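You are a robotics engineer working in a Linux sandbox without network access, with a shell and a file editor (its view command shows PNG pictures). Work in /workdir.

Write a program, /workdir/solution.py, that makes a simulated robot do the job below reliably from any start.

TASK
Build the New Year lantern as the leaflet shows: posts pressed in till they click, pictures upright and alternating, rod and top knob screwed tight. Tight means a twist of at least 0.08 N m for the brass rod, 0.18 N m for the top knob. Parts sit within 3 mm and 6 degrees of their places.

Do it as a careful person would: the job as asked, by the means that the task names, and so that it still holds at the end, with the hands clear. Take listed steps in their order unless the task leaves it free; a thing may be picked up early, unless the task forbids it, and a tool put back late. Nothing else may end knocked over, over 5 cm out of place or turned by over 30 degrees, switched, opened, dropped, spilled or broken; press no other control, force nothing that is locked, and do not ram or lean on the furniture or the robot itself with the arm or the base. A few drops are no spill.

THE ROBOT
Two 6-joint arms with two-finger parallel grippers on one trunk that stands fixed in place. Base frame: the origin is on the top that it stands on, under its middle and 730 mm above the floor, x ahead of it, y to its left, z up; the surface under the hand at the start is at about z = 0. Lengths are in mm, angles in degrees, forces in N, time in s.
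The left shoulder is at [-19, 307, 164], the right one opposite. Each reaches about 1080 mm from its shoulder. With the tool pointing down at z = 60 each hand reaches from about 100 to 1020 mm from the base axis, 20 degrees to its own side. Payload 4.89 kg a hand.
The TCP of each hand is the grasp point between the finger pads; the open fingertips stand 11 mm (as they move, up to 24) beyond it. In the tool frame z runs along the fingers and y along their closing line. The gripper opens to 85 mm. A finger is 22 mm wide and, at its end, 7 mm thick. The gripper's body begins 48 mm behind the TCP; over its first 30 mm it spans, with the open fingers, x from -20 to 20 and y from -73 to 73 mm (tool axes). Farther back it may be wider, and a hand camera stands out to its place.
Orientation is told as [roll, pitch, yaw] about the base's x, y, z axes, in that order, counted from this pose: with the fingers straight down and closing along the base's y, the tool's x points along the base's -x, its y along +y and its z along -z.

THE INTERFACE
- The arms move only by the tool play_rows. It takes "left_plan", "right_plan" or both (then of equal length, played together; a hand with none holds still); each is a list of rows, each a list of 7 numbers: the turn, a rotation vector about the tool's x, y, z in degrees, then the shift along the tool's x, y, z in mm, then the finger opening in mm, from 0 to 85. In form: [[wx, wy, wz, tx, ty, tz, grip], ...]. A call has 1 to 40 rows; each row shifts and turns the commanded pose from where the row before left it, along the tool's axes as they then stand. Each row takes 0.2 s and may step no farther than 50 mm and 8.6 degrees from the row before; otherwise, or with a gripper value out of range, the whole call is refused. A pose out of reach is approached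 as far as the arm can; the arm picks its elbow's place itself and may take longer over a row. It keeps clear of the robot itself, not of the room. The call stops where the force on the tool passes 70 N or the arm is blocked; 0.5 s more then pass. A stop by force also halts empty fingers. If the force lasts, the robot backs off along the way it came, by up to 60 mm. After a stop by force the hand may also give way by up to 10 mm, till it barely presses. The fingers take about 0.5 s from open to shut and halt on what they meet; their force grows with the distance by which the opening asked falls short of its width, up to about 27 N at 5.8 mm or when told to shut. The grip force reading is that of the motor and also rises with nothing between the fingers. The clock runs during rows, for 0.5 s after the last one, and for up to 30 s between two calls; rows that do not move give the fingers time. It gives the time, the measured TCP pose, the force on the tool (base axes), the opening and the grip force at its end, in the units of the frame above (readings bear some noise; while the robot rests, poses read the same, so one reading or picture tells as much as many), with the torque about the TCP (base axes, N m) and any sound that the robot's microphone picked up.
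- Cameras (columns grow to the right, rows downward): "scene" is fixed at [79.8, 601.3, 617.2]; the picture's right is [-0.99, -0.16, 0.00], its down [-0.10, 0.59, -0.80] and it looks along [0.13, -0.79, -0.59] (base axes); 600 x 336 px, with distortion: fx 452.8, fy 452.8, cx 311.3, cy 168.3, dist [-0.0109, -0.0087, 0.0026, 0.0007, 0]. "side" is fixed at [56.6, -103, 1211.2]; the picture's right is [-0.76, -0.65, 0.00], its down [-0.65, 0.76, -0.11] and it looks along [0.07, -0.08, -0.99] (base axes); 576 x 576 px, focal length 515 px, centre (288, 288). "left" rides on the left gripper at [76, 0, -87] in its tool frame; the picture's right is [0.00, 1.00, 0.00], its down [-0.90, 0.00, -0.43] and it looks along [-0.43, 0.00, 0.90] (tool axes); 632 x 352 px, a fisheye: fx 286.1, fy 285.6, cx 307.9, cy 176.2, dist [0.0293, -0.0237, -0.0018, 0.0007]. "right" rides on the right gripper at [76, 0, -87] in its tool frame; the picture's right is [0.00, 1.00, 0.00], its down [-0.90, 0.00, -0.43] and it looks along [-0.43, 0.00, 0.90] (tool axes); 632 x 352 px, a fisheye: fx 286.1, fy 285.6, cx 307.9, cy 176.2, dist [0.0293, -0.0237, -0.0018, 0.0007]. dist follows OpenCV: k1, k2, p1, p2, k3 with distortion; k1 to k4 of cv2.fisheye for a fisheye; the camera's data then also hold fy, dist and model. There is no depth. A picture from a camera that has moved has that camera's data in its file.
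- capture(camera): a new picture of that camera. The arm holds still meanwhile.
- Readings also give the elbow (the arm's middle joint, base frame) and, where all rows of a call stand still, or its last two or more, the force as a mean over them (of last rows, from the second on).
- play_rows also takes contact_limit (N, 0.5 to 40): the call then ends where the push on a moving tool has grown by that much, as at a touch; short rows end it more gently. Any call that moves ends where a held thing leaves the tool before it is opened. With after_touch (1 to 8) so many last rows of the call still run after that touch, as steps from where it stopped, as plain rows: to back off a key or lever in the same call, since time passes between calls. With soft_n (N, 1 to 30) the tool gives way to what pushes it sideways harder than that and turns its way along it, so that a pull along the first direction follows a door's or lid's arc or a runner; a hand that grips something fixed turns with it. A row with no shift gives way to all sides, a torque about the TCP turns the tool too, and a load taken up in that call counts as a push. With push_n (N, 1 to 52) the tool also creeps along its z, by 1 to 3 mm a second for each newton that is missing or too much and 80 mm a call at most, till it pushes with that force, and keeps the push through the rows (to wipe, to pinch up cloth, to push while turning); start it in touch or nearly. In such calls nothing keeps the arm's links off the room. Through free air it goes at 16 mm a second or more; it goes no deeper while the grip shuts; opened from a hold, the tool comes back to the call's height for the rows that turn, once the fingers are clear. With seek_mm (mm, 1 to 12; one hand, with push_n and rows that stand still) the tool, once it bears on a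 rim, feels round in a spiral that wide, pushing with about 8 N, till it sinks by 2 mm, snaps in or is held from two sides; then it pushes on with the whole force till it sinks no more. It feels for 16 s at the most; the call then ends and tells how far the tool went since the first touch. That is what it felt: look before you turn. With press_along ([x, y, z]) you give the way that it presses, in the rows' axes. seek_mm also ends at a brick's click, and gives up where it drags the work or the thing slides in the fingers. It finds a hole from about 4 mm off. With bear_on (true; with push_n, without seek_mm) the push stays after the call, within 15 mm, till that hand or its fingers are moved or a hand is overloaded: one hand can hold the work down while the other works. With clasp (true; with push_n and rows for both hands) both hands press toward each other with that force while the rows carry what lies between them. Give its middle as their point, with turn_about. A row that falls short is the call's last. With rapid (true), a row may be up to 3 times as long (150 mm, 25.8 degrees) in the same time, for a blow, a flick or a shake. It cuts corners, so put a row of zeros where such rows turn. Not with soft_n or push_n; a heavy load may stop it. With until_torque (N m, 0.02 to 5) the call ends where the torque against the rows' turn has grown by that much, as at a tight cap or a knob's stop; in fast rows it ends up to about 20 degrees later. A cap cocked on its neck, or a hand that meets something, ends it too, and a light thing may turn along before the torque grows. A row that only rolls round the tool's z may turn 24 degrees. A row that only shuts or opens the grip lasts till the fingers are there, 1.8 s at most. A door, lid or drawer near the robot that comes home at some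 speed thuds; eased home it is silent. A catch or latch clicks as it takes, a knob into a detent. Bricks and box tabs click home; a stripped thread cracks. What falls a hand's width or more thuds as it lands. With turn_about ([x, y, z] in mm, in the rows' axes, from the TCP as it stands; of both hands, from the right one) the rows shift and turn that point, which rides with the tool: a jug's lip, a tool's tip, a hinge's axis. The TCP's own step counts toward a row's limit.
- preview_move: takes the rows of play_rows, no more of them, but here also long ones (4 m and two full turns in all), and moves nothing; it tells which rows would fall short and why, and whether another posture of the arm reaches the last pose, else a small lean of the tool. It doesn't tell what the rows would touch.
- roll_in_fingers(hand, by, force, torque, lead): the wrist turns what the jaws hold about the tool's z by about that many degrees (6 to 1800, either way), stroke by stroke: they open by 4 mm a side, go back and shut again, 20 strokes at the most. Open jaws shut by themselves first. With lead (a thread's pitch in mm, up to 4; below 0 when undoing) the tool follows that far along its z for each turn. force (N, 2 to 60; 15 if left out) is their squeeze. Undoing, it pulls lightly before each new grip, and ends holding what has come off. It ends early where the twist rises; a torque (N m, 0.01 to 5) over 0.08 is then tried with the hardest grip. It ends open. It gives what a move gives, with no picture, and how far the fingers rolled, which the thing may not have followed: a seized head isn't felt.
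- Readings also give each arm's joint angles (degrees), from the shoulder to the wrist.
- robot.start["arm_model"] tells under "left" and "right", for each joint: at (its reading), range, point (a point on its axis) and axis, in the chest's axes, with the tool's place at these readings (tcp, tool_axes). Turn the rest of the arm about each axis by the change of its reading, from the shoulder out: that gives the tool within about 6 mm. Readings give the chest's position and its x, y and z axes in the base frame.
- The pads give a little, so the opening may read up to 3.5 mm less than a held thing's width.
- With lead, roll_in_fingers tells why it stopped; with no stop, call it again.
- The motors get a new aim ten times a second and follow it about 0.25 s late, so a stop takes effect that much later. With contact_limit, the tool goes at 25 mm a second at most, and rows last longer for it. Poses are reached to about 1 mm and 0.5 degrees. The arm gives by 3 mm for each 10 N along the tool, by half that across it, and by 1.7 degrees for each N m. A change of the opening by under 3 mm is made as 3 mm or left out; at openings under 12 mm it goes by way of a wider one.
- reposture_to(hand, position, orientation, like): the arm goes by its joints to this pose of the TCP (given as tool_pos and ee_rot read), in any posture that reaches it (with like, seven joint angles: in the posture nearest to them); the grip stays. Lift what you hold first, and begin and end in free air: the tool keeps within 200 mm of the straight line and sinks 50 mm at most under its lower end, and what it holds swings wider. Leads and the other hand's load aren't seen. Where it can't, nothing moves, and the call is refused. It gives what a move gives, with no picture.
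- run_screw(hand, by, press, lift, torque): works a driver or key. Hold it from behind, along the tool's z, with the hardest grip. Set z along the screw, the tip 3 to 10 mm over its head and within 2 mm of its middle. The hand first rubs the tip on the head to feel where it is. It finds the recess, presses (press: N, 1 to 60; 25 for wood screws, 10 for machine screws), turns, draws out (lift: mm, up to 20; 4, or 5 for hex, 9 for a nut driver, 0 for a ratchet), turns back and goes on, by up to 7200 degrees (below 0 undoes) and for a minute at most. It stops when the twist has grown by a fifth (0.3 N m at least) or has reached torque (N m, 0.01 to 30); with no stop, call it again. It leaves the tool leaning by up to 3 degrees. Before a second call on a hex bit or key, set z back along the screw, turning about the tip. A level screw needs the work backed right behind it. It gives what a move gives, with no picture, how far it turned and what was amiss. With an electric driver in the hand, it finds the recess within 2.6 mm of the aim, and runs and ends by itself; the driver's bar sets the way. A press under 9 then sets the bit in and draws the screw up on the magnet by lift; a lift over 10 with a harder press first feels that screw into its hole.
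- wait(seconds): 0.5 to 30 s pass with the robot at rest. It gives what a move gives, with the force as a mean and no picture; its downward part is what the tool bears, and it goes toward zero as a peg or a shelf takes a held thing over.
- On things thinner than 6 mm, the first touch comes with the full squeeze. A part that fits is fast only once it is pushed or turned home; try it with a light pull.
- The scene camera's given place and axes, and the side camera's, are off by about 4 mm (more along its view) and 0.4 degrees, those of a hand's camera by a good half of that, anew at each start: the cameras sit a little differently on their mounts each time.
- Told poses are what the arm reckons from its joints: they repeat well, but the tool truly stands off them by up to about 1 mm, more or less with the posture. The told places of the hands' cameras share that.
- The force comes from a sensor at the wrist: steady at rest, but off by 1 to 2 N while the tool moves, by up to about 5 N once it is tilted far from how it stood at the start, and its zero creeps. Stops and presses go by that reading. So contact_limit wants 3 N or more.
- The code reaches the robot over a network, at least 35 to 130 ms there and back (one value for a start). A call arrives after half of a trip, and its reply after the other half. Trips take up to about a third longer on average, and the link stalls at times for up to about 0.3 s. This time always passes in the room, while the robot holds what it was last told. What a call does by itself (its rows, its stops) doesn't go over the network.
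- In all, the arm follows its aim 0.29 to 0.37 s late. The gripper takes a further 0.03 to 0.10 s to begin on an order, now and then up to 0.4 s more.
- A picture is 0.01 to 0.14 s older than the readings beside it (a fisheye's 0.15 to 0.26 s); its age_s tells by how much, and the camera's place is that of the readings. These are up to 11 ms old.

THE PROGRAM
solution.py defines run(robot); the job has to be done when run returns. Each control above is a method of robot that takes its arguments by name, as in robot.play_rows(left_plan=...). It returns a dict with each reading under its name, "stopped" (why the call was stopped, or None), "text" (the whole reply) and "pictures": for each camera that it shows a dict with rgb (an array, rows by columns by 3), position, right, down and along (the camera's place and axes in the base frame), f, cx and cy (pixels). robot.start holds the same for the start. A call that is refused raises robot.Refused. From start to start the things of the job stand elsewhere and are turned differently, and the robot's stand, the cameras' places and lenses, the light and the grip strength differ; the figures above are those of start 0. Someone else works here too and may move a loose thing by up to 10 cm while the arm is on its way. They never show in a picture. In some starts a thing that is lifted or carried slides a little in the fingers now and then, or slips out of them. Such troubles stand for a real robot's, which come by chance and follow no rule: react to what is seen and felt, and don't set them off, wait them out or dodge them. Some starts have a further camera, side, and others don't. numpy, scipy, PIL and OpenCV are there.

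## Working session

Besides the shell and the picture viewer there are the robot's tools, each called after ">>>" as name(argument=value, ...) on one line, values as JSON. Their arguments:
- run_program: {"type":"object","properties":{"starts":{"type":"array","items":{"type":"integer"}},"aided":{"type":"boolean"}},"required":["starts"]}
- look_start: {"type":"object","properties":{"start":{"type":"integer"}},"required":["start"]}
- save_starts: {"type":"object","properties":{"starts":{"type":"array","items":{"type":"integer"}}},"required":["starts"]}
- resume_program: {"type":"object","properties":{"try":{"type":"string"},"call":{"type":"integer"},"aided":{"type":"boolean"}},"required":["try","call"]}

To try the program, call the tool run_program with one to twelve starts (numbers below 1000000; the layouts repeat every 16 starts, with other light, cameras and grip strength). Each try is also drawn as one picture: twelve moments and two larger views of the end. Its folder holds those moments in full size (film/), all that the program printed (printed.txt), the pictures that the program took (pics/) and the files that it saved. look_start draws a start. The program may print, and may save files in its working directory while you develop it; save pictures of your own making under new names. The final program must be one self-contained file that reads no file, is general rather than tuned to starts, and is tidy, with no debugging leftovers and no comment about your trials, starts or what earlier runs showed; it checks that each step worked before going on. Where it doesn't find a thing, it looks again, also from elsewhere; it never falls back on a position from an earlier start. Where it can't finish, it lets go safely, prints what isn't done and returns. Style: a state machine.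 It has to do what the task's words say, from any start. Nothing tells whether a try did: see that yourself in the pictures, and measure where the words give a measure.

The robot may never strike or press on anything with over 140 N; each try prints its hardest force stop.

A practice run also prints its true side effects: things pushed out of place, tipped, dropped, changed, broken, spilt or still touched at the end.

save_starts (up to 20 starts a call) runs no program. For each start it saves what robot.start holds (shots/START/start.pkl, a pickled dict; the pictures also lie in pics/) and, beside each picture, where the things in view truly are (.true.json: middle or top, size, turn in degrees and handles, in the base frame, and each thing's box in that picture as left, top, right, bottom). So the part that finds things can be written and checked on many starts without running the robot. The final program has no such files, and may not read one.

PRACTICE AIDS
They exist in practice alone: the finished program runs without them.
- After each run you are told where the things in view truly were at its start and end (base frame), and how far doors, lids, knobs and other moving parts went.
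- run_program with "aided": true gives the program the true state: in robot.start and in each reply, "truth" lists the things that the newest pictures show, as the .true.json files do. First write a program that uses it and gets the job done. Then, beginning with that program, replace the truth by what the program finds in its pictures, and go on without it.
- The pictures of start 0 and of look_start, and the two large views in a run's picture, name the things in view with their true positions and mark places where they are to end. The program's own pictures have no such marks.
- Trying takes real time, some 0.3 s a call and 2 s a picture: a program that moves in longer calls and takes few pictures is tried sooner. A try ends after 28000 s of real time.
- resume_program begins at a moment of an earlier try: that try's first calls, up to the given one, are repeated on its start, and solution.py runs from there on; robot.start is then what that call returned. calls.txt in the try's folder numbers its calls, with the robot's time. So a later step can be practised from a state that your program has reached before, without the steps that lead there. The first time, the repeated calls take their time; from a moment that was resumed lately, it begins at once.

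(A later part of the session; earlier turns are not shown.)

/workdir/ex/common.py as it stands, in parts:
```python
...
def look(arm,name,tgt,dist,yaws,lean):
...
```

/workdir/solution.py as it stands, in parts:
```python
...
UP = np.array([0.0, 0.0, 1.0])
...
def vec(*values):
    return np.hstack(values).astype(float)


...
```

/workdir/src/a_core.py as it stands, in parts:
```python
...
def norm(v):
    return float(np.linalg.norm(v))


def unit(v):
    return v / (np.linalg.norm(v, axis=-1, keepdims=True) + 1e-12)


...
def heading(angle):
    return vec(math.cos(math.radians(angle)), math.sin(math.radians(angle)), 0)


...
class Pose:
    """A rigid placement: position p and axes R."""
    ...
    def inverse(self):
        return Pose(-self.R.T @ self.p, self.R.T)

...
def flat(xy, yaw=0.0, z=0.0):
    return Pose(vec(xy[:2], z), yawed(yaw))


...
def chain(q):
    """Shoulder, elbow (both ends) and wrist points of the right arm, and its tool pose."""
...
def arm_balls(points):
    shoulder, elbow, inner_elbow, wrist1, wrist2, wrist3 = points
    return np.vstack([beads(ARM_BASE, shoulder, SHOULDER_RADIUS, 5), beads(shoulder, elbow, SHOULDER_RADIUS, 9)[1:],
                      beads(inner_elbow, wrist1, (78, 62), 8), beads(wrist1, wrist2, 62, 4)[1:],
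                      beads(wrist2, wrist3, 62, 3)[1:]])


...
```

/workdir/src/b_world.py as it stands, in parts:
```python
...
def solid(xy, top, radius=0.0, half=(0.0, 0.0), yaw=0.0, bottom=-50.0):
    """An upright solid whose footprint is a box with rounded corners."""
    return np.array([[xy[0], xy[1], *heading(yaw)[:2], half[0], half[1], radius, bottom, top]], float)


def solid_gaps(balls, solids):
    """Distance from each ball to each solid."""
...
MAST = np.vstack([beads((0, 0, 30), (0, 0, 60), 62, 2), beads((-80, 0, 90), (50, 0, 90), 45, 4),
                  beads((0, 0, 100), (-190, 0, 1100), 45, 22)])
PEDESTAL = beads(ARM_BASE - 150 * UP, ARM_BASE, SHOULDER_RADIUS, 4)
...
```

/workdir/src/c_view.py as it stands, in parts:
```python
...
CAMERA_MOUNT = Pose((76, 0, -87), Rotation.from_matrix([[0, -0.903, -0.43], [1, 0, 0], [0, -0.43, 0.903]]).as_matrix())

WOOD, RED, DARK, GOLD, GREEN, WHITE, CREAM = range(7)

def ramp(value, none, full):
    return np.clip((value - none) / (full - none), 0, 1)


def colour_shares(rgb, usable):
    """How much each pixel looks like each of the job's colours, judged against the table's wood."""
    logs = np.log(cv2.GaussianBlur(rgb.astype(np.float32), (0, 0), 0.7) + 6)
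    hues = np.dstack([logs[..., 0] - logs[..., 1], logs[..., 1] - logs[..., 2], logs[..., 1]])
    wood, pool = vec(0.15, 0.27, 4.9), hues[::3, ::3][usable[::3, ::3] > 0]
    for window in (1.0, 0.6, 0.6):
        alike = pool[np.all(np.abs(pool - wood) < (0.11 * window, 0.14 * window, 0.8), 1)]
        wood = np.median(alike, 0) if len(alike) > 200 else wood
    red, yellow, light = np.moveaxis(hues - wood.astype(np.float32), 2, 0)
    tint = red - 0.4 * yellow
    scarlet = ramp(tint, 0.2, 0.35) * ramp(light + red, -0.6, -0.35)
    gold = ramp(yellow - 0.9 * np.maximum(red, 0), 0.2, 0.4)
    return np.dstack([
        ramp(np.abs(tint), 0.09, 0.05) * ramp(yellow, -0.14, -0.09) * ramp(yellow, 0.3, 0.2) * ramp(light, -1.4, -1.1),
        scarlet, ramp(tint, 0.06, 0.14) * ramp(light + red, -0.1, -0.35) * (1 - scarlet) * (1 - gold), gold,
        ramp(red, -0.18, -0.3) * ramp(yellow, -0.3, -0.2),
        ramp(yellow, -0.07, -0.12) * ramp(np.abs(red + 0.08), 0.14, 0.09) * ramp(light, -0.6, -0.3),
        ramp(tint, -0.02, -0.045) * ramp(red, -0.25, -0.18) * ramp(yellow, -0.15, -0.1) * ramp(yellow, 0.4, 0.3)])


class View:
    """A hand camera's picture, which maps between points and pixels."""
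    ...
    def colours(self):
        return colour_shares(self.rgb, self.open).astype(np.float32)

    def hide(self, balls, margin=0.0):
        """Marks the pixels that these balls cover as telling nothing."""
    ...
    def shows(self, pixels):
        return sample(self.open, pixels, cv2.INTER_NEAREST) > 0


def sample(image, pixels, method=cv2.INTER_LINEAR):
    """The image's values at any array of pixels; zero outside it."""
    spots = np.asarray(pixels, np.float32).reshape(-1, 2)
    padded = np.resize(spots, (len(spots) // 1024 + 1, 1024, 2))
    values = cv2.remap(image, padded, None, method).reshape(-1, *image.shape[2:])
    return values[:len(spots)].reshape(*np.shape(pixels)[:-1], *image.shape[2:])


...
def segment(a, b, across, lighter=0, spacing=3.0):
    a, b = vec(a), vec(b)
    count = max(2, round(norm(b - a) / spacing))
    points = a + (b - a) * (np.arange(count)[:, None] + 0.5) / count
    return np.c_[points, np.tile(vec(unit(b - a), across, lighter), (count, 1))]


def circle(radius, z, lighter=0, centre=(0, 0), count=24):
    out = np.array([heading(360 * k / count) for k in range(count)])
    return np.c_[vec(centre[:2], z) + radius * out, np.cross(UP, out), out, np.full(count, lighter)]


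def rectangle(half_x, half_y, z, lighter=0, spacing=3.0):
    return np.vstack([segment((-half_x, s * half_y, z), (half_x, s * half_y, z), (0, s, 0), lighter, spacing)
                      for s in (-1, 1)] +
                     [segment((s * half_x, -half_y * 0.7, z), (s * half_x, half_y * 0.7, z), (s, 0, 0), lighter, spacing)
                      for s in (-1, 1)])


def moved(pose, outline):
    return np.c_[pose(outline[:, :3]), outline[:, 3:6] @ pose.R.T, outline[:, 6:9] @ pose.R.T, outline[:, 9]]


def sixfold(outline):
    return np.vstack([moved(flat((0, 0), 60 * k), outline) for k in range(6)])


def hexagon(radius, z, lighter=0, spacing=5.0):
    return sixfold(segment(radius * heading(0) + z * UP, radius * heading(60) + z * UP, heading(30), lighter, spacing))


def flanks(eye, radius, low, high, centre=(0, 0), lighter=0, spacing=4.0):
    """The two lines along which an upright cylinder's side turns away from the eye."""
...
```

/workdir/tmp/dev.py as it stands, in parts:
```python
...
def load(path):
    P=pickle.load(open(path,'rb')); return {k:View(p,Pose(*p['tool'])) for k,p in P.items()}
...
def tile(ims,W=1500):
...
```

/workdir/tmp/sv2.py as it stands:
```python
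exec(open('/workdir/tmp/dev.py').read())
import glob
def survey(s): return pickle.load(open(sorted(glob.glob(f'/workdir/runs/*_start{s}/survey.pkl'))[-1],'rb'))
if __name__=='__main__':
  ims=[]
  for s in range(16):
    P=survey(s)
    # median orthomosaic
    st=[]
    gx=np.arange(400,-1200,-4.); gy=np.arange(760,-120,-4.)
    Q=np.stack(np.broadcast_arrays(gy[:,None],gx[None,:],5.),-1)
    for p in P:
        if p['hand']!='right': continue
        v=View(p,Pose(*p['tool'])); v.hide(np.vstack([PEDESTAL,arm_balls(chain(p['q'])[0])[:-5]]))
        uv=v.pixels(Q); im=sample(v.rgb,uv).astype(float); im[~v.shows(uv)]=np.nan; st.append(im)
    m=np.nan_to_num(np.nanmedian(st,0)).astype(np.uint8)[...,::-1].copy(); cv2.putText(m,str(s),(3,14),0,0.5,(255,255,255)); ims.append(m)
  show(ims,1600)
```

View /workdir/tmp/a.png

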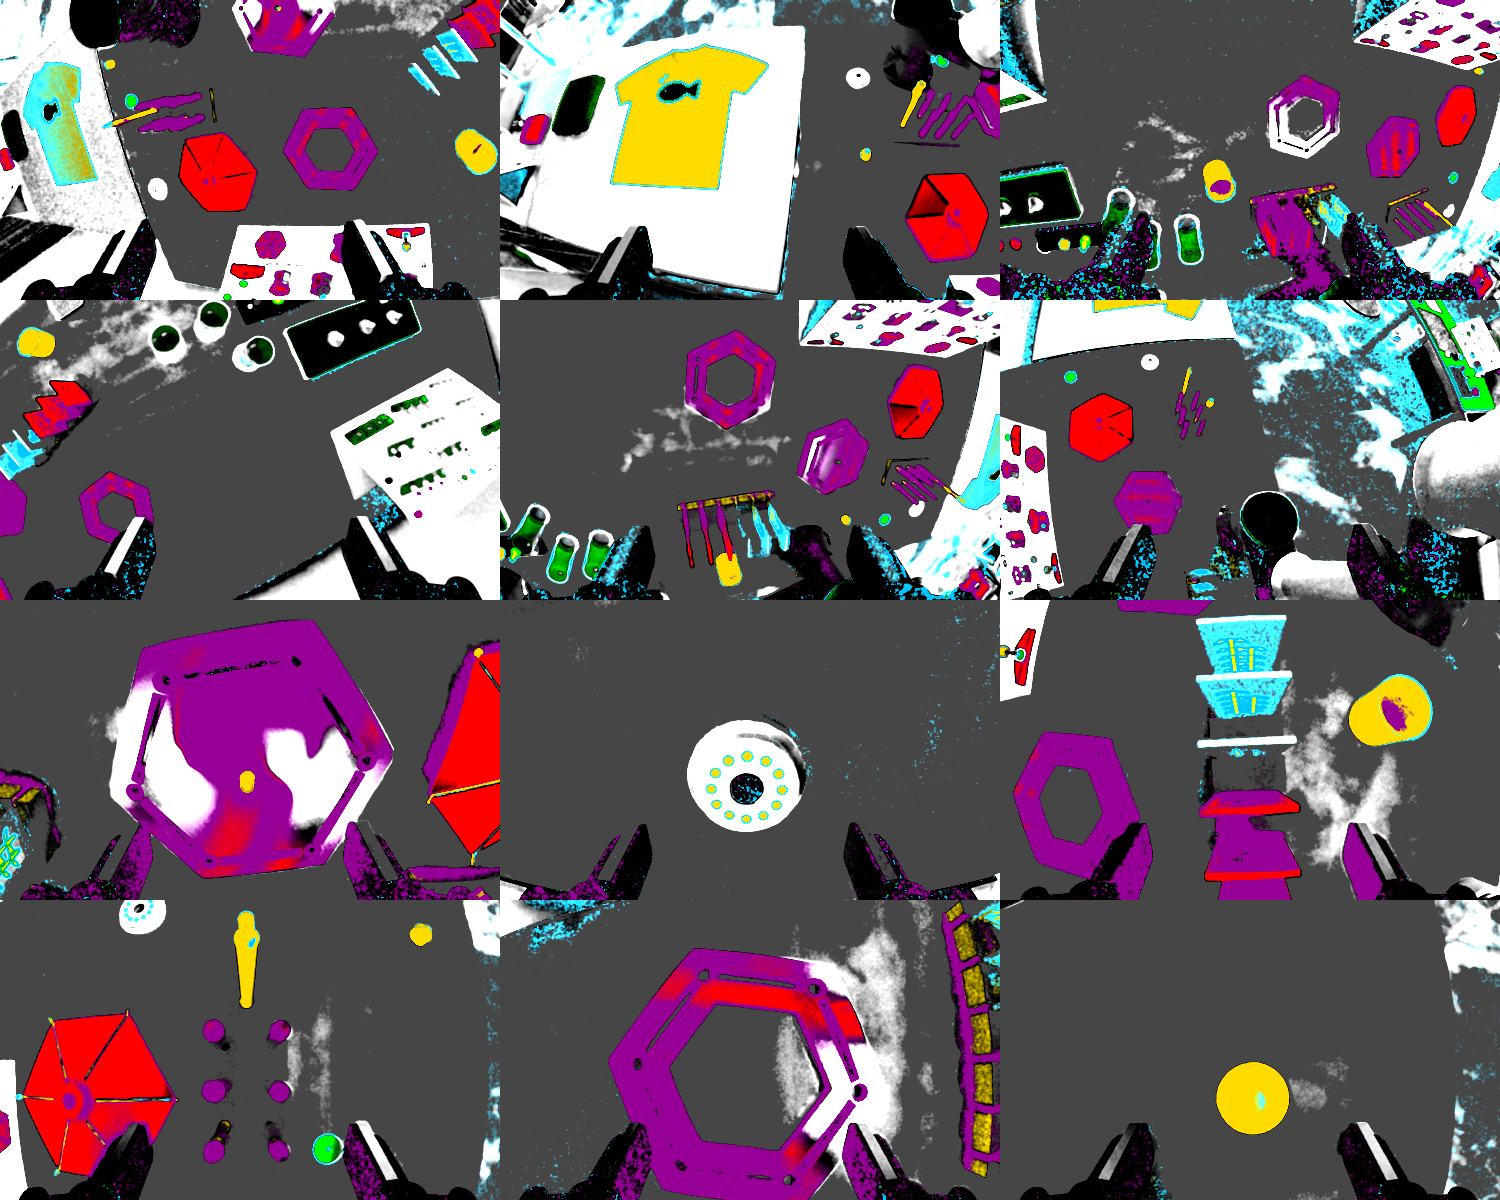

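```bash
cd /workdir; cat > src/d_parts.py <<'E'


# ---------------------------------------------------------------- the parts

def lathe(*steps):
    """Solids for stacked cylinders, each given as radius, bottom and top."""
    return np.vstack([solid((0, 0), top, radius, bottom=bottom) for radius, bottom, top in steps])


def solids_at(pose, solids):
    """Solids of an upright thing, in the frame that its pose is given in."""
    out = solids.copy()
    out[:, :2] = solids[:, :2] @ pose.R[:2, :2].T + pose.p[:2]
    out[:, 2:4] = solids[:, 2:4] @ pose.R[:2, :2].T
    out[:, 7:] += pose.p[2]
    return out


def point_gaps(points, solids):
    points = np.reshape(points, (-1, 3))
    return solid_gaps(np.c_[points, np.zeros(len(points))], solids).min(1)


def skin_of(block):
    """Points all over a solid's side."""
    x, y, cos, sin, half_x, half_y, radius, bottom, top = block
    if radius > max(half_x, half_y):
        count = max(6, round(radius / 4))
        rim = radius * np.array([heading(360 * k / count)[:2] for k in range(count)])
    else:
        corners = np.array([(-1, -1), (1, -1), (1, 1), (-1, 1)]) * (half_x + radius, half_y + radius)
        rim = np.vstack([np.linspace(a, b, math.ceil(norm(b - a) / 27), endpoint=False)
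                         for a, b in zip(corners, np.roll(corners, -1, 0))])
    rim = rim @ np.array([[cos, sin], [-sin, cos]]) + (x, y)
    levels = np.linspace(bottom, top, math.ceil((top - bottom) / 30) + 1)
    return np.vstack([np.c_[rim, np.full(len(rim), z)] for z in levels])


def box_edges(half_x, half_y, bottom, top, spacing=4.0):
    uprights = [segment((sx * half_x, sy * half_y, bottom), (sx * half_x, sy * half_y, top), (sx, sy, 0), 0, spacing)
                for sx in (-1, 1) for sy in (-1, 1)]
    return np.vstack([rectangle(half_x, half_y, z, 0, spacing) for z in (bottom, top)] + uprights)


def paint(**shares):
    return np.array([shares.get(colour, 0.0) for colour in COLOURS], np.float32)


class Kind:
    """A part's shape and look. Its own frame stands upright under its middle."""

    def __init__(self, name, blocks, colour, edges, fold=0, turned=()):
        self.name, self.blocks, self.colour, self.edges = name, blocks, colour, edges
        self.fold, self.turned = fold, turned
        self.skins = [skin_of(block) for block in blocks]
        self.skin = np.vstack(self.skins)
        self.height = blocks[:, 8].max()
        self.radius = np.linalg.norm(self.skin[:, :2], axis=1).max()

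    def outline(self, eye):
        """The edges that an eye at this place in the part's frame can see."""
        outline = np.vstack([self.edges] + [flanks(eye, *step) for step in self.turned])
        probes = outline[:, None, :3] + unit(eye - outline[:, :3])[:, None] * vec(1.5, 3, 6, 12, 24, 48)[:, None]
        return outline[point_gaps(probes, self.blocks).reshape(len(outline), -1).min(1) > -0.1]


def turned_kind(name, colour, steps, *edges):
    return Kind(name, lathe(*steps), colour, np.vstack(edges), turned=[s for s in steps if s[2] - s[1] > 7])


def hexagon_solids(radius, bottom, top, inner=0.0):
    """Three boxes that fill a hexagon, or six that make a hexagonal frame."""
    apothem, within = radius * 0.866, inner * 0.866
    if not inner:
        return np.vstack([solid((0, 0), top, 0, (radius / 2, apothem), 60 * k, bottom) for k in range(3)])
    return np.vstack([solid((apothem + within) / 2 * heading(30 + 60 * k), top, 0,
                            (radius / 2, (apothem - within) / 2), 120 + 60 * k, bottom) for k in range(6)])


def side_place(k, z=0.0):
    return flat(PANE_APOTHEM * heading(30 + 60 * k), 120 + 60 * k, z)


POST_CIRCLE, PANE_APOTHEM = 70.0, 60.6
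BASE_TOP, CROWN_SEAT = 25.7, 116.0
MAHOGANY, BRASS = paint(dark=1, red=0.6, white=0.4), paint(gold=1)

BASE = Kind("base", np.vstack([hexagon_solids(94, 0, 8), hexagon_solids(88, 8, BASE_TOP), lathe((4, BASE_TOP, 37))]),
            MAHOGANY, np.vstack([sixfold(circle(4.9, BASE_TOP, 1, (POST_CIRCLE, 0), 12)), hexagon(88, BASE_TOP),
                                 sixfold(moved(side_place(0), rectangle(27, 2.8, BASE_TOP, 1, 5)))]), 6)
CROWN = Kind("crown", hexagon_solids(90, 0, 10, 50), MAHOGANY,
             np.vstack([sixfold(circle(5.7, 10, 0, (POST_CIRCLE, 0), 12)), hexagon(90, 10), hexagon(50, 10),
                        sixfold(moved(side_place(0), rectangle(27.5, 3.25, 10, 0, 5)))]), 6)
ROOF = Kind("roof", np.vstack([hexagon_solids(80, 0, 18), hexagon_solids(100, 18, 20), lathe((62, 20, 27), (38, 27, 35),
                                                                                          (16.5, 35, 56))]),
            paint(red=1, dark=0.3), np.vstack([hexagon(100, 20), circle(16.5, 56), hexagon(8.8, 56, 1, 3)]), 6)
ROD = turned_kind("rod", BRASS, [(7, 0, 155), (4, 155, 175)], circle(7, 0), circle(7, 155), circle(3.3, 175, count=12))
RING = turned_kind("light ring", paint(white=1, gold=0.6), [(29, 0, 10), (24, 10, 20)], circle(29, 0, count=40),
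                   circle(29, 10, count=40), circle(23.8, 20, count=32), circle(7.8, 20, 1))
TUBE = turned_kind("shade tube", paint(gold=1, dark=0.3), [(27.5, 0, 70)], circle(27.5, 0, count=40),
                   circle(27.5, 70, count=40), circle(25, 70, count=40))
POST = turned_kind("post", paint(dark=1, red=0.6, gold=0.3), [(4.4, 0, 10), (7, 10, 101), (4, 101, 113), (2.6, 113, 117)],
                   circle(4, 0, count=12), circle(7, 10, count=16), circle(7, 101, count=16), circle(2.5, 117, count=8),
                   *[circle(7, z, count=16) for z in (18.3, 21.3, 89.3, 92.3)])
JADE = turned_kind("jade ring", paint(green=1), [(15, 0, 10)], circle(15, 0, count=32), circle(15, 10, count=32),
                   circle(4.9, 10, count=16))
KNOB = turned_kind("top knob", BRASS, [(13, 0, 16), (8.5, 16, 22), (4, 22, 28)], circle(13, 0, count=32),
                   circle(13, 16, count=32), circle(4, 28, count=16))
BLOSSOM, BAMBOO = (Kind(name, solid((0, 0), 126, 0, (26, 2), bottom=0), colour, box_edges(26, 2, 0, 126), 2)
                   for name, colour in (("blossom pane", paint(red=1, dark=0.7)),
                                        ("bamboo pane", paint(cream=1, white=0.7, green=1))))
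RACK_SLOTS = [flat((0, y), 0, 6) for y in (90, 54, 18, -18, -54, -90)]
RACK = Kind("rack", solid((0, 0), 30, 0, (31, 105), bottom=0), paint(wood=1),
            np.vstack([box_edges(31, 105, 0, 30, 5)] +
                      [segment((x, slot.p[1] + s * 2.5, 8), (x, slot.p[1] + s * 2.5, 30), (0, s, 0), 1)
                       for slot in RACK_SLOTS for s in (-1, 1) for x in (-31, 31)]), 2)
POST_HOLES = [flat((x, y), 0, 10) for y in (60, 20, -20) for x in (-21, 21)]
ROD_HOLE = flat((0, -62), 0, 5)
STAND = Kind("stand", solid((0, 0), 20, 0, (39, 85), bottom=0), paint(wood=1), box_edges(39, 85, 0, 20, 5), 1)


class Thing:
    """A part, or a holder of parts, and where it is thought to be."""

    def __init__(self, kind, holder=None, seat=None):
        self.kind, self.holder, self.seat = kind, holder, seat
        self.loose_pose = None

    @property
    def pose(self):
        if self.holder is None:
            return self.loose_pose
        return self.holder.pose and self.holder.pose @ self.seat

    def put(self, pose, holder=None):
        self.holder, self.loose_pose = holder, pose
        self.seat = holder and holder.pose.inverse() @ pose

    def solids(self, pose=None):
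        pose = pose or self.pose
        if pose.tilt < 3:
            return solids_at(pose, self.kind.blocks)
        boxes = []
        for points in map(pose, self.kind.skins):
            centre, size, yaw = cv2.minAreaRect(points[:, :2].astype(np.float32))
            boxes.append(solid(centre, points[:, 2].max(), 0, vec(size) / 2, yaw, points[:, 2].min()))
        return np.vstack(boxes)
E
cat > src/e_find.py <<'E'


# ---------------------------------------------------------------- finding things by their colours

LEVELS = (3, 9, 18, 26, 45, 65, 90, 115, 150)
TABLE_LOW, TABLE_HIGH = vec(-90, -1150), vec(760, 420)


class Evidence:
    """What colour several views give each place in a grid over the table."""

    def __init__(self, views, low=TABLE_LOW, high=TABLE_HIGH, step=4.0, levels=LEVELS):
        self.step, self.levels = step, levels
        self.places = np.dstack(np.meshgrid(*[np.arange(a, b, step) for a, b in zip(low, high)], indexing="ij"))
        self.weight = np.zeros((len(levels), *self.places.shape[:2]), np.float32)
        self.votes = np.zeros((*self.weight.shape, len(COLOURS)), np.float32)
        for view in views:
            self.add(view)

    def at_level(self, z):
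        return np.dstack([self.places, np.full(self.places.shape[:2], z)])

    def add(self, view):
        for k, z in enumerate(self.levels):
            points = self.at_level(z)
            pixels = view.pixels(points)
            weight = view.shows(pixels) * np.minimum(1, 550 ** 2 / np.sum((points - view.camera.p) ** 2, 2))
            self.weight[k] += weight
            self.votes[k] += sample(view.colours, pixels) * weight[..., None]

    def share(self, level, colour):
        return self.votes[level] @ colour / (self.weight[level] + 0.2)

    def scores(self, members):
        """For each place, how well these kinds, at these poses from it, agree with the colours."""
        reach = max(np.abs(pose(kind.skin)[:, :2]).max() for kind, pose in members) + 26
        line = np.arange(-math.ceil(reach / self.step), math.ceil(reach / self.step) + 1) * self.step
        window = np.dstack(np.meshgrid(line, line, [0.0], indexing="ij"))
        gaps = lambda kind, z: np.min([point_gaps(pose.inverse()(window + z * UP), kind.blocks)
                                       for other, pose in members if other is kind], 0).reshape(window.shape[:2])
        mean = lambda image, mask: cv2.filter2D(image, -1, (mask / max(1, mask.sum())).astype(np.float32),
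                                                borderType=cv2.BORDER_CONSTANT)
        per_kind, nearest = [], np.full(window.shape[:2], math.inf)
        for kind in dict.fromkeys(kind for kind, _ in members):
            layers = []
            for k, z in enumerate(self.levels):
                gap = gaps(kind, z)
                nearest = np.minimum(nearest, gap)
                if gap.min() < -0.5:
                    share = self.share(k, kind.colour)
                    layers.append(mean(share, gap < 0.5) - 0.7 * mean(share, (gap > 5) & (gap < 18)))
            per_kind.append(np.mean(layers, 0))
        around = (nearest > 8) & (nearest < 26)
        bare = mean(self.share(0, paint(wood=1)), around) / (mean(self.share(0, np.ones(len(COLOURS))), around) + 0.05)
        return np.mean(per_kind, 0) * ramp(bare, 0.1, 0.45)

    def best(self, members, yaws=(0,), taken=None):
        """The pose on the table at which the members agree best with the colours, and their score."""
        allowed = 1.0
        if taken is not None and len(taken):
            allowed = point_gaps(self.at_level(0), np.c_[taken[:, :7], np.tile((-1, 1), (len(taken), 1))]) > 4
            allowed = allowed.reshape(self.places.shape[:2])
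        found = []
        for yaw in yaws:
            scores = allowed * self.scores([(kind, flat((0, 0), yaw) @ pose) for kind, pose in members])
            at = np.unravel_index(scores.argmax(), scores.shape)
            found.append((flat(self.places[at], yaw), float(scores[at])))
        return max(found, key=lambda pair: pair[1])
E
python3 - <<'E'
s=open('/workdir/src/c_view.py').read()
s=s.replace('WOOD, RED, DARK, GOLD, GREEN, WHITE, CREAM = range(7)','COLOURS = ("wood", "red", "dark", "gold", "green", "white", "cream")')
open('/workdir/src/c_view.py','w').write(s)
E
cat > tmp/t3.py <<'E'
__name__='x'
exec(open('/workdir/tmp/sv2.py').read())
import time
def mkview(p):
    v=View(p,Pose(*p['tool']),85,CAMERA_MOUNT); 
    v.hide(np.vstack([PEDESTAL,arm_balls(chain(p['q'])[0])[:-5],MAST])); return v
def truth(P):
    T={}
    for p in P:
        for t in p['truth']: T[(t['name'],tuple(t['centre']))]=t
    return list(T.values())
tags=sys.argv[1]
for s in eval(sys.argv[2]):
    P=survey(s); T=truth(P); t0=time.time()
    E=Evidence([mkview(p) for p in P if p['tag'] in tags]); t1=time.time()
    taken=np.zeros((0,9)); out=[]
    panes=[(k,sl) for k,sl in zip([BLOSSOM]*3+[BAMBOO]*3,RACK_SLOTS)]
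    for name,mem,yaws,kind,key,off in (('roof',[(ROOF,Pose())],range(0,60,15),ROOF,'roof',0),('crown',[(CROWN,Pose())],range(0,60,15),CROWN,'crown',0),('base',[(BASE,Pose())],range(0,60,15),BASE,'base',0),
       ('rack',panes,range(-180,180,8),RACK,'pane',0),('stand',[(POST,h) for h in POST_HOLES]+[(ROD,ROD_HOLE)],range(-180,180,8),STAND,'rod',ROD_HOLE.p),
       ('tube',[(TUBE,Pose())],[0],TUBE,'tube',0),('ring',[(RING,Pose())],[0],RING,'light',0),('jade',[(JADE,Pose())],[0],JADE,'jade',0),('knob',[(KNOB,Pose())],[0],KNOB,'knob',0)):
        pose,sc=E.best(mem,yaws,taken); taken=np.vstack([taken,solids_at(pose,kind.blocks)])
        sc2=E.best(mem,yaws[::3],np.vstack([taken,solid(pose.p,1,70)]))[1]
        c=[t['centre'] for t in T if key in t['name'] and t['centre'][2]!=29]
        at=pose(off*np.ones(3))
        out.append(f"{name} {sc:.2f}/{sc2:.2f} "+(f"e{norm(np.mean(c,0)[:2]-at[:2]):.0f}" if c else str(at[:2].astype(int))))
    print(s,f'{t1-t0:.1f}s {time.time()-t1:.1f}s',' | '.join(out),flush=True)
E
python3 tmp/t3.py AB 'range(16)'
```

```text
0 0.9s 17.0s roof 0.53/0.38 e27 | crown 0.89/0.55 e3 | base 0.74/0.58 e2 | rack nan/nan e1279 | stand 0.46/0.22 e3 | tube 0.72/0.16 e3 | ring 0.80/0.61 e4 | jade 0.72/0.22 e0 | knob 0.61/0.49 [ 106 -630]
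1 0.9s 16.2s roof 0.53/0.35 e36 | crown 0.80/0.58 e2 | base 0.72/0.55 e1 | rack nan/nan e999 | stand 0.43/0.29 e6 | tube 0.68/0.25 e1 | ring 0.78/0.58 e7 | jade 0.44/0.40 e4 | knob 0.79/0.45 [ 182 -362]
2 0.8s 15.9s roof 0.46/0.39 e39 | crown 0.82/0.63 e4 | base 0.77/0.59 e3 | rack nan/nan e1036 | stand 0.38/0.21 e1 | tube 0.66/0.19 e1 | ring 0.73/0.51 e3 | jade 0.56/0.35 e1 | knob 0.68/0.38 [  30 -854]
3 0.8s 16.7s roof 0.44/0.39 e37 | crown 0.81/0.63 e4 | base 0.84/0.58 e4 | rack nan/nan e1037 | stand 0.38/0.23 e6 | tube 0.63/0.20 e11 | ring 0.66/0.59 e4 | jade 0.47/0.44 e3 | knob 0.68/0.54 [  90 -774]
4 1.0s 18.2s roof 0.47/0.38 e32 | crown 0.74/0.58 e2 | base 0.78/0.54 e0 | rack nan/nan e1072 | stand 0.49/0.31 e5 | tube 0.66/0.21 e3 | ring 0.76/0.55 e1 | jade 0.82/0.38 e1 | knob 0.74/0.33 [ 138 -554]
5 1.1s 18.7s roof 0.53/0.35 e38 | crown 0.89/0.58 e3 | base 0.71/0.58 e0 | rack nan/nan e961 | stand 0.41/0.28 e6 | tube 0.64/0.18 e1 | ring 0.75/0.47 e6 | jade 0.80/0.38 e4 | knob 0.58/0.58 [  70 -782]
6 1.0s 18.2s roof 0.52/0.37 e34 | crown 0.79/0.51 e4 | base 0.63/0.54 e2 | rack nan/nan e982 | stand 0.46/0.26 e3 | tube 0.65/0.19 e2 | ring 0.70/0.59 e5 | jade 0.79/0.45 e2 | knob 0.65/0.59 [  42 -782]
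7 1.0s 18.7s roof 0.51/0.37 e27 | crown 0.77/0.45 e2 | base 0.60/0.57 e1 | rack nan/nan e1311 | stand 0.40/0.21 e2 | tube 0.67/0.17 e4 | ring 0.74/0.58 e3 | jade 0.75/0.25 e2 | knob 0.63/0.41 [ 314 -534]
8 1.0s 17.8s roof 0.54/0.38 e34 | crown 0.73/0.59 e2 | base 0.71/0.52 e4 | rack nan/nan e985 | stand 0.37/0.26 e7 | tube 0.63/0.18 e2 | ring 0.76/0.56 e6 | jade 0.67/0.37 e4 | knob 0.64/0.43 [  66 -666]
9 1.0s 18.6s roof 0.46/0.36 e25 | crown 0.81/0.58 e2 | base 0.80/0.55 e0 | rack nan/nan e1098 | stand 0.41/0.22 e3 | tube 0.63/0.19 e4 | ring 0.79/0.53 e1 | jade 0.58/0.46 e1 | knob 0.68/0.44 [ 106 -554]
10 0.8s 18.2s roof 0.52/0.33 e31 | crown 0.78/0.56 e4 | base 0.78/0.56 e7 | rack nan/nan e822 | stand 0.33/0.23 e16 | tube 0.56/0.19 e3 | ring 0.64/0.46 e11 | jade 0.71/0.57 e1091 | knob 0.77/0.51 [198 154]
11 1.0s 17.3s roof 0.54/0.36 e42 | crown 0.72/0.57 e1 | base 0.71/0.48 e5 | rack nan/nan e916 | stand 0.37/0.24 e5 | tube 0.64/0.21 e1 | ring 0.75/0.53 e12 | jade 0.72/0.45 e9 | knob 0.59/0.44 [ 138 -930]
12 1.0s 16.9s roof 0.52/0.39 e31 | crown 0.86/0.55 e1 | base 0.77/0.56 e0 | rack nan/nan e1021 | stand 0.45/0.26 e3 | tube 0.55/0.20 e4 | ring 0.82/0.61 e5 | jade 0.75/0.46 e5 | knob 0.70/0.53 [  30 -670]
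13 0.9s 17.8s roof 0.51/0.38 e32 | crown 0.88/0.60 e2 | base 0.74/0.63 e2 | rack nan/nan e982 | stand 0.49/0.27 e2 | tube 0.61/0.18 e1 | ring 0.79/0.50 e4 | jade 0.79/0.34 e4 | knob 0.64/0.42 [ 134 -530]
14 1.0s 18.4s roof 0.52/0.39 e31 | crown 0.78/0.53 e1 | base 0.67/0.57 e3 | rack nan/nan e976 | stand 0.46/0.25 e5 | tube 0.53/0.19 e6 | ring 0.73/0.57 e4 | jade 0.58/0.34 e2 | knob 0.64/0.36 [ 118 -686]
15 1.0s 18.2s roof 0.52/0.36 e36 | crown 0.78/0.59 e4 | base 0.77/0.53 e4 | rack nan/nan e967 | stand 0.37/0.27 e3 | tube 0.68/0.19 e4 | ring 0.75/0.57 e9 | jade 0.71/0.43 e7 | knob 0.62/0.51 [  14 -790]
numpy/_core/fromnumeric.py:3860: RuntimeWarning: Mean of empty slice.
  return _methods._mean(a, axis=axis, dtype=dtype,
numpy/_core/_methods.py:144: RuntimeWarning: invalid value encountered in scalar divide
  ret = ret.dtype.type(ret / rcount)
```

```bash
cd /workdir; python3 - <<'E'
s=open('/workdir/src/e_find.py').read()
a=s.index('        per_kind, nearest'); b=s.index('    def best')
s=s[:a]+'''        per_kind, nearest = [], np.full(window.shape[:2], math.inf)
        for kind in dict.fromkeys(kind for kind, _ in members):
            layers, areas = [], []
            for k, z in enumerate(self.levels):
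                gap = gaps(kind, z)
                nearest = np.minimum(nearest, gap)
                if gap.min() < 0.5:
                    share = self.share(k, kind.colour)
                    layers.append(mean(share, gap < 1) - 0.7 * mean(share, (gap > 5) & (gap < 18)))
                    areas.append(np.sum(gap < 1) ** 2)
            per_kind.append(np.average(layers, 0, areas))
        top = max(pose(kind.skin)[:, 2].max() for kind, pose in members)
        if top < 30 and reach < 60:
            per_kind[0] -= 0.5 * mean(self.share(self.levels.index(65), members[0][0].colour), nearest < 1)
        around = (nearest > 8) & (nearest < 26)
        wood = self.share(0, paint(wood=1))
        bare = mean(wood, around) / (mean(self.weight[0] / (self.weight[0] + 0.2), around) + 0.05)
        return np.mean(per_kind, 0) * ramp(bare, 0.1, 0.5 if top > 30 or reach > 60 else 0.8)

'''+s[b:]
open('/workdir/src/e_find.py','w').write(s)
s=open('/workdir/src/c_view.py').read()
s=s.replace("ramp(yellow, -0.3, -0.2),","ramp(yellow, -0.25, -0.15),")
open('/workdir/src/c_view.py','w').write(s)
E
sed -i 's/range(-180,180,8)/range(-180,180,12)/g' tmp/t3.py
(python3 tmp/t3.py AB 'range(16)' > tmp/o1.txt &  python3 tmp/t3.py A 'range(16)' > tmp/o2.txt; wait); cat tmp/o1.txt; echo; cut -d'|' -f4- tmp/o2.txt
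```

```text
0 1.2s 12.6s roof 0.71/0.32 e3 | crown 0.88/0.55 e3 | base 0.73/0.56 e2 | rack 0.51/0.24 e6 | stand 0.43/0.21 e3 | tube 0.70/0.14 e3 | ring 0.66/0.44 e4 | jade 0.68/0.03 e0 | knob 0.67/0.26 [ 102 -634]
1 0.9s 12.6s roof 0.67/0.22 e2 | crown 0.79/0.58 e2 | base 0.70/0.52 e1 | rack 0.37/0.20 e18 | stand 0.42/0.29 e6 | tube 0.66/0.23 e1 | ring 0.67/0.44 e7 | jade 0.39/0.10 e4 | knob 0.70/0.21 [ 178 -366]
2 1.0s 13.0s roof 0.62/0.21 e3 | crown 0.81/0.63 e4 | base 0.75/0.56 e3 | rack 0.31/0.19 e2 | stand 0.42/0.21 e3 | tube 0.64/0.18 e1 | ring 0.53/0.33 e3 | jade 0.54/0.09 e1 | knob 0.71/0.22 [  26 -854]
3 1.0s 12.8s roof 0.63/0.23 e1 | crown 0.81/0.62 e4 | base 0.82/0.55 e2 | rack 0.29/0.23 e54 | stand 0.37/0.22 e3 | tube 0.60/0.18 e11 | ring 0.48/0.31 e5 | jade 0.39/0.09 e6 | knob 0.65/0.30 [  86 -770]
4 0.9s 12.2s roof 0.65/0.24 e2 | crown 0.74/0.57 e2 | base 0.75/0.51 e0 | rack 0.41/0.22 e3 | stand 0.48/0.27 e4 | tube 0.64/0.20 e3 | ring 0.46/0.37 e3 | jade 0.68/0.09 e1 | knob 0.78/0.13 [ 138 -554]
5 1.0s 12.6s roof 0.68/0.25 e3 | crown 0.88/0.58 e3 | base 0.70/0.57 e0 | rack 0.39/0.20 e5 | stand 0.45/0.28 e2 | tube 0.62/0.15 e1 | ring 0.51/0.35 e6 | jade 0.80/0.08 e4 | knob 0.44/0.23 [  66 -786]
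6 1.0s 13.3s roof 0.68/0.22 e4 | crown 0.78/0.51 e4 | base 0.61/0.52 e2 | rack 0.42/0.20 e7 | stand 0.45/0.26 e11 | tube 0.64/0.21 e2 | ring 0.43/0.39 e1 | jade 0.79/0.11 e2 | knob 0.72/0.20 [  38 -786]
7 1.0s 13.6s roof 0.69/0.23 e4 | crown 0.77/0.45 e2 | base 0.59/0.55 e1 | rack 0.28/0.18 e6 | stand 0.42/0.21 e2 | tube 0.65/0.16 e4 | ring 0.61/0.32 e3 | jade 0.75/0.04 e2 | knob 0.58/0.20 [ 314 -538]
8 1.0s 13.9s roof 0.68/0.22 e2 | crown 0.72/0.59 e2 | base 0.70/0.50 e4 | rack 0.37/0.18 e5 | stand 0.37/0.24 e11 | tube 0.61/0.16 e2 | ring 0.75/0.46 e10 | jade 0.60/0.10 e4 | knob 0.68/0.23 [  66 -670]
9 1.0s 14.7s roof 0.65/0.23 e1 | crown 0.80/0.58 e2 | base 0.76/0.51 e0 | rack 0.37/0.22 e4 | stand 0.43/0.21 e1 | tube 0.61/0.17 e4 | ring 0.56/0.40 e1 | jade 0.49/0.09 e3 | knob 0.73/0.22 [ 106 -550]
10 1.1s 14.3s roof 0.67/0.30 e3 | crown 0.77/0.56 e4 | base 0.75/0.54 e7 | rack 0.36/0.20 e7 | stand 0.33/0.23 e16 | tube 0.55/0.16 e3 | ring 0.51/0.23 e16 | jade 0.57/0.17 e11 | knob 0.57/0.14 [ 546 -982]
11 1.1s 16.3s roof 0.66/0.22 e5 | crown 0.71/0.57 e1 | base 0.69/0.47 e5 | rack 0.41/0.20 e4 | stand 0.36/0.25 e5 | tube 0.62/0.19 e1 | ring 0.65/0.34 e12 | jade 0.72/0.11 e9 | knob 0.59/0.18 [ 138 -934]
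12 1.1s 18.2s roof 0.70/0.22 e2 | crown 0.86/0.55 e1 | base 0.76/0.54 e0 | rack 0.39/0.25 e1 | stand 0.40/0.25 e6 | tube 0.53/0.19 e4 | ring 0.76/0.41 e5 | jade 0.75/0.13 e5 | knob 0.72/0.14 [  26 -674]
13 1.8s 16.3s roof 0.68/0.21 e1 | crown 0.87/0.59 e2 | base 0.73/0.61 e4 | rack 0.34/0.22 e4 | stand 0.42/0.23 e5 | tube 0.59/0.18 e1 | ring 0.78/0.36 e7 | jade 0.79/0.10 e4 | knob 0.66/0.23 [ 126 -534]
14 1.1s 15.2s roof 0.68/0.21 e4 | crown 0.77/0.53 e1 | base 0.66/0.54 e1 | rack 0.33/0.21 e5 | stand 0.40/0.24 e2 | tube 0.52/0.17 e6 | ring 0.57/0.32 e4 | jade 0.57/0.12 e2 | knob 0.68/0.15 [ 114 -690]
15 1.0s 14.4s roof 0.67/0.24 e4 | crown 0.77/0.59 e4 | base 0.76/0.52 e4 | rack 0.38/0.18 e8 | stand 0.31/0.26 e11 | tube 0.67/0.19 e4 | ring 0.70/0.40 e11 | jade 0.71/0.10 e7 | knob 0.67/0.12 [  10 -794]

 rack 0.52/0.30 e8 | stand 0.41/0.22 e6 | tube 0.69/0.16 e3 | ring 0.74/0.40 e4 | jade 0.72/0.03 e0 | knob 0.70/0.32 [ 102 -634]
 rack 0.37/0.18 e18 | stand 0.42/0.30 e6 | tube 0.67/0.23 e6 | ring 0.69/0.44 e7 | jade 0.49/0.08 e4 | knob 0.63/0.27 [ 178 -366]
 rack 0.30/0.21 e47 | stand 0.41/0.23 e1 | tube 0.18/0.10 e626 | ring 0.53/0.32 e3 | jade 0.43/0.12 e1 | knob 0.13/0.11 [ 198 -694]
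 rack 0.30/0.24 e58 | stand 0.44/0.22 e3 | tube 0.18/0.10 e673 | ring 0.45/0.34 e4 | jade 0.23/0.12 e3 | knob 0.15/0.11 [ 134 -694]
 rack 0.23/0.18 e563 | stand 0.50/0.28 e8 | tube 0.20/0.09 e290 | ring 0.48/0.27 e3 | jade 0.01/0.01 e1117 | knob 0.11/0.08 [ 126 -538]
 rack 0.49/0.21 e5 | stand 0.49/0.30 e2 | tube 0.57/0.15 e5 | ring 0.62/0.32 e6 | jade 0.80/0.13 e6 | knob 0.44/0.30 [  66 -786]
 rack 0.48/0.22 e7 | stand 0.44/0.25 e11 | tube 0.19/0.16 e836 | ring 0.37/0.34 e1 | jade 0.80/0.18 e2 | knob 0.69/0.25 [  34 -790]
 rack 0.30/0.20 e14 | stand 0.45/0.21 e2 | tube 0.62/0.29 e7 | ring 0.58/0.24 e3 | jade 0.00/0.00 e491 | knob 0.58/0.18 [ 314 -538]
 rack 0.39/0.21 e9 | stand 0.41/0.26 e7 | tube 0.60/0.16 e2 | ring 0.73/0.46 e10 | jade 0.54/0.09 e4 | knob 0.71/0.20 [  62 -670]
 rack 0.31/0.20 e16 | stand 0.44/0.25 e4 | tube 0.18/0.11 e358 | ring 0.54/0.36 e1 | jade 0.38/0.09 e3 | knob 0.11/0.06 [ 186 -610]
 rack 0.37/0.23 e11 | stand 0.30/0.21 e32 | tube 0.52/0.16 e6 | ring 0.38/0.23 e11 | jade 0.50/0.16 e11 | knob 0.44/0.31 [ 546 -982]
 rack 0.44/0.22 e8 | stand 0.38/0.27 e10 | tube 0.62/0.19 e1 | ring 0.71/0.35 e14 | jade 0.74/0.14 e11 | knob 0.57/0.23 [ 134 -934]
 rack 0.43/0.30 e7 | stand 0.42/0.27 e6 | tube 0.55/0.18 e4 | ring 0.76/0.36 e5 | jade 0.76/0.16 e5 | knob 0.70/0.29 [  26 -674]
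 rack 0.40/0.22 e7 | stand 0.42/0.20 e5 | tube 0.19/0.16 e916 | ring 0.78/0.32 e7 | jade 0.77/0.19 e4 | knob 0.62/0.53 [ 126 -530]
 rack 0.36/0.22 e7 | stand 0.40/0.25 e4 | tube 0.39/0.17 e5 | ring 0.61/0.30 e4 | jade 0.57/0.17 e4 | knob 0.68/0.23 [ 114 -690]
 rack 0.48/0.22 e11 | stand 0.36/0.27 e10 | tube 0.68/0.19 e4 | ring 0.77/0.36 e9 | jade 0.80/0.18 e9 | knob 0.74/0.28 [  10 -790]
```

```bash
cd /workdir; (python3 tmp/t3.py LA '(2,3,4,9,10)' | cut -d'|' -f4- ) & grep -h -n "roll_in_fingers\|push_n\|seek_mm" ex/m*.py | cut -c1-230; grep -h -i "roll\|twist" runs/01[0-3]*/printed.txt | cut -c1-420 | tail -4; wait; python3 - <<'E'
import pickle
d=pickle.load(open('/workdir/shots/0/start.pkl','rb')); print([k for k in d])
E
```

```text
30:    r=robot.roll_in_fingers(hand='right',by=360,force=15,torque=0.1,lead=1.25); arm.reply=r; say(arm,'roll')
4:        r=robot.roll_in_fingers(hand='right',by=360,force=15,torque=0.1,lead=1.25); arm.reply=r; say(arm,'roll'); print(r['text'][-300:] if k==0 else '')
25:            arm.play([arm.aim]*2,push_n=8,seek_mm=3,press_along=list(arm.aim.R.T@-UP)); say(arm,'seek')
17:            if 'click' not in arm.reply['text']: arm.play([arm.aim]*10,push_n=48); say(arm,'push')
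20:                arm.play([arm.aim]*8,push_n=f); say(arm,f'push{f}')
51:                r=robot.roll_in_fingers(hand='right',by=720,force=15,torque=0.22,lead=1.25); arm.reply=r; say(arm,'roll'); tr(robot.capture(camera='right'),'base','roof','jade','rod','crown')
roll t 178.0 p [ 424.7 -412.2  177.6] F [-0.2  0.2  0. ] T [-0.02 -0.03  0.  ] gap 22.1 0.0 None ['fingers rolled: 360.0', 'strokes: 4']
roll t 206.0 p [ 425.  -412.2  176.5] F [-0.1  0.2 -0.1] T [-0.03 -0.02 -0.01] gap 22.1 0.0 None ['fingers rolled: 360.0', 'strokes: 4']
roll t 240.7 p [ 424.7 -411.9  174.4] F [-0.5 -0.1 -0.5] T [ 0.   -0.09 -0.01] gap 22.1 0.0 the twist at the wrist rose to the torque asked for ['fingers rolled: 350.0', 'strokes: 5', 'stopped: the twist at the wrist rose to the torque asked for']
roll t 252.4 p [ 424.6 -411.8  174.4] F [-0.1  0.3  0.1] T [-0.04 -0.04  0.  ] gap 22.1 0.1 the twist at the wrist rose to the torque asked for ['fingers rolled: 1.0', 'strokes: 2', 'stopped: the twist at the wrist rose to the torque asked for']
 rack 0.30/0.20 e14 | stand 0.41/0.23 e1 | tube 0.60/0.18 e6 | ring 0.49/0.33 e3 | jade 0.43/0.13 e1 | knob 0.73/0.24 [  26 -854]
 rack 0.30/0.25 e5 | stand 0.44/0.24 e3 | tube 0.63/0.18 e3 | ring 0.45/0.36 e4 | jade 0.23/0.09 e3 | knob 0.71/0.29 [  86 -770]
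 rack 0.34/0.23 e6 | stand 0.50/0.28 e8 | tube 0.57/0.20 e12 | ring 0.48/0.36 e3 | jade 0.65/0.14 e1 | knob 0.78/0.32 [ 138 -554]
 rack 0.39/0.27 e2 | stand 0.44/0.24 e4 | tube 0.62/0.18 e7 | ring 0.51/0.42 e1 | jade 0.38/0.22 e3 | knob 0.73/0.29 [ 106 -550]
 rack 0.32/0.22 e11 | stand 0.30/0.22 e32 | tube 0.58/0.13 e3 | ring 0.38/0.20 e11 | jade 0.50/0.10 e11 | knob 0.44/0.26 [ 546 -982]
['stopped', 'text', 't', 'left_tool_pos', 'left_ee_rot', 'left_contact_force', 'left_torque', 'left_finger_gap', 'left_gripper_force', 'left_joint angles', 'left_elbow', 'right_tool_pos', 'right_ee_rot', 'right_contact_force', 'right_torque', 'right_finger_gap', 'right_gripper_force', 'right_joint angles', 'right_elbow', 'chest position', 'chest axes', 'pictures', 'arm_model']
```

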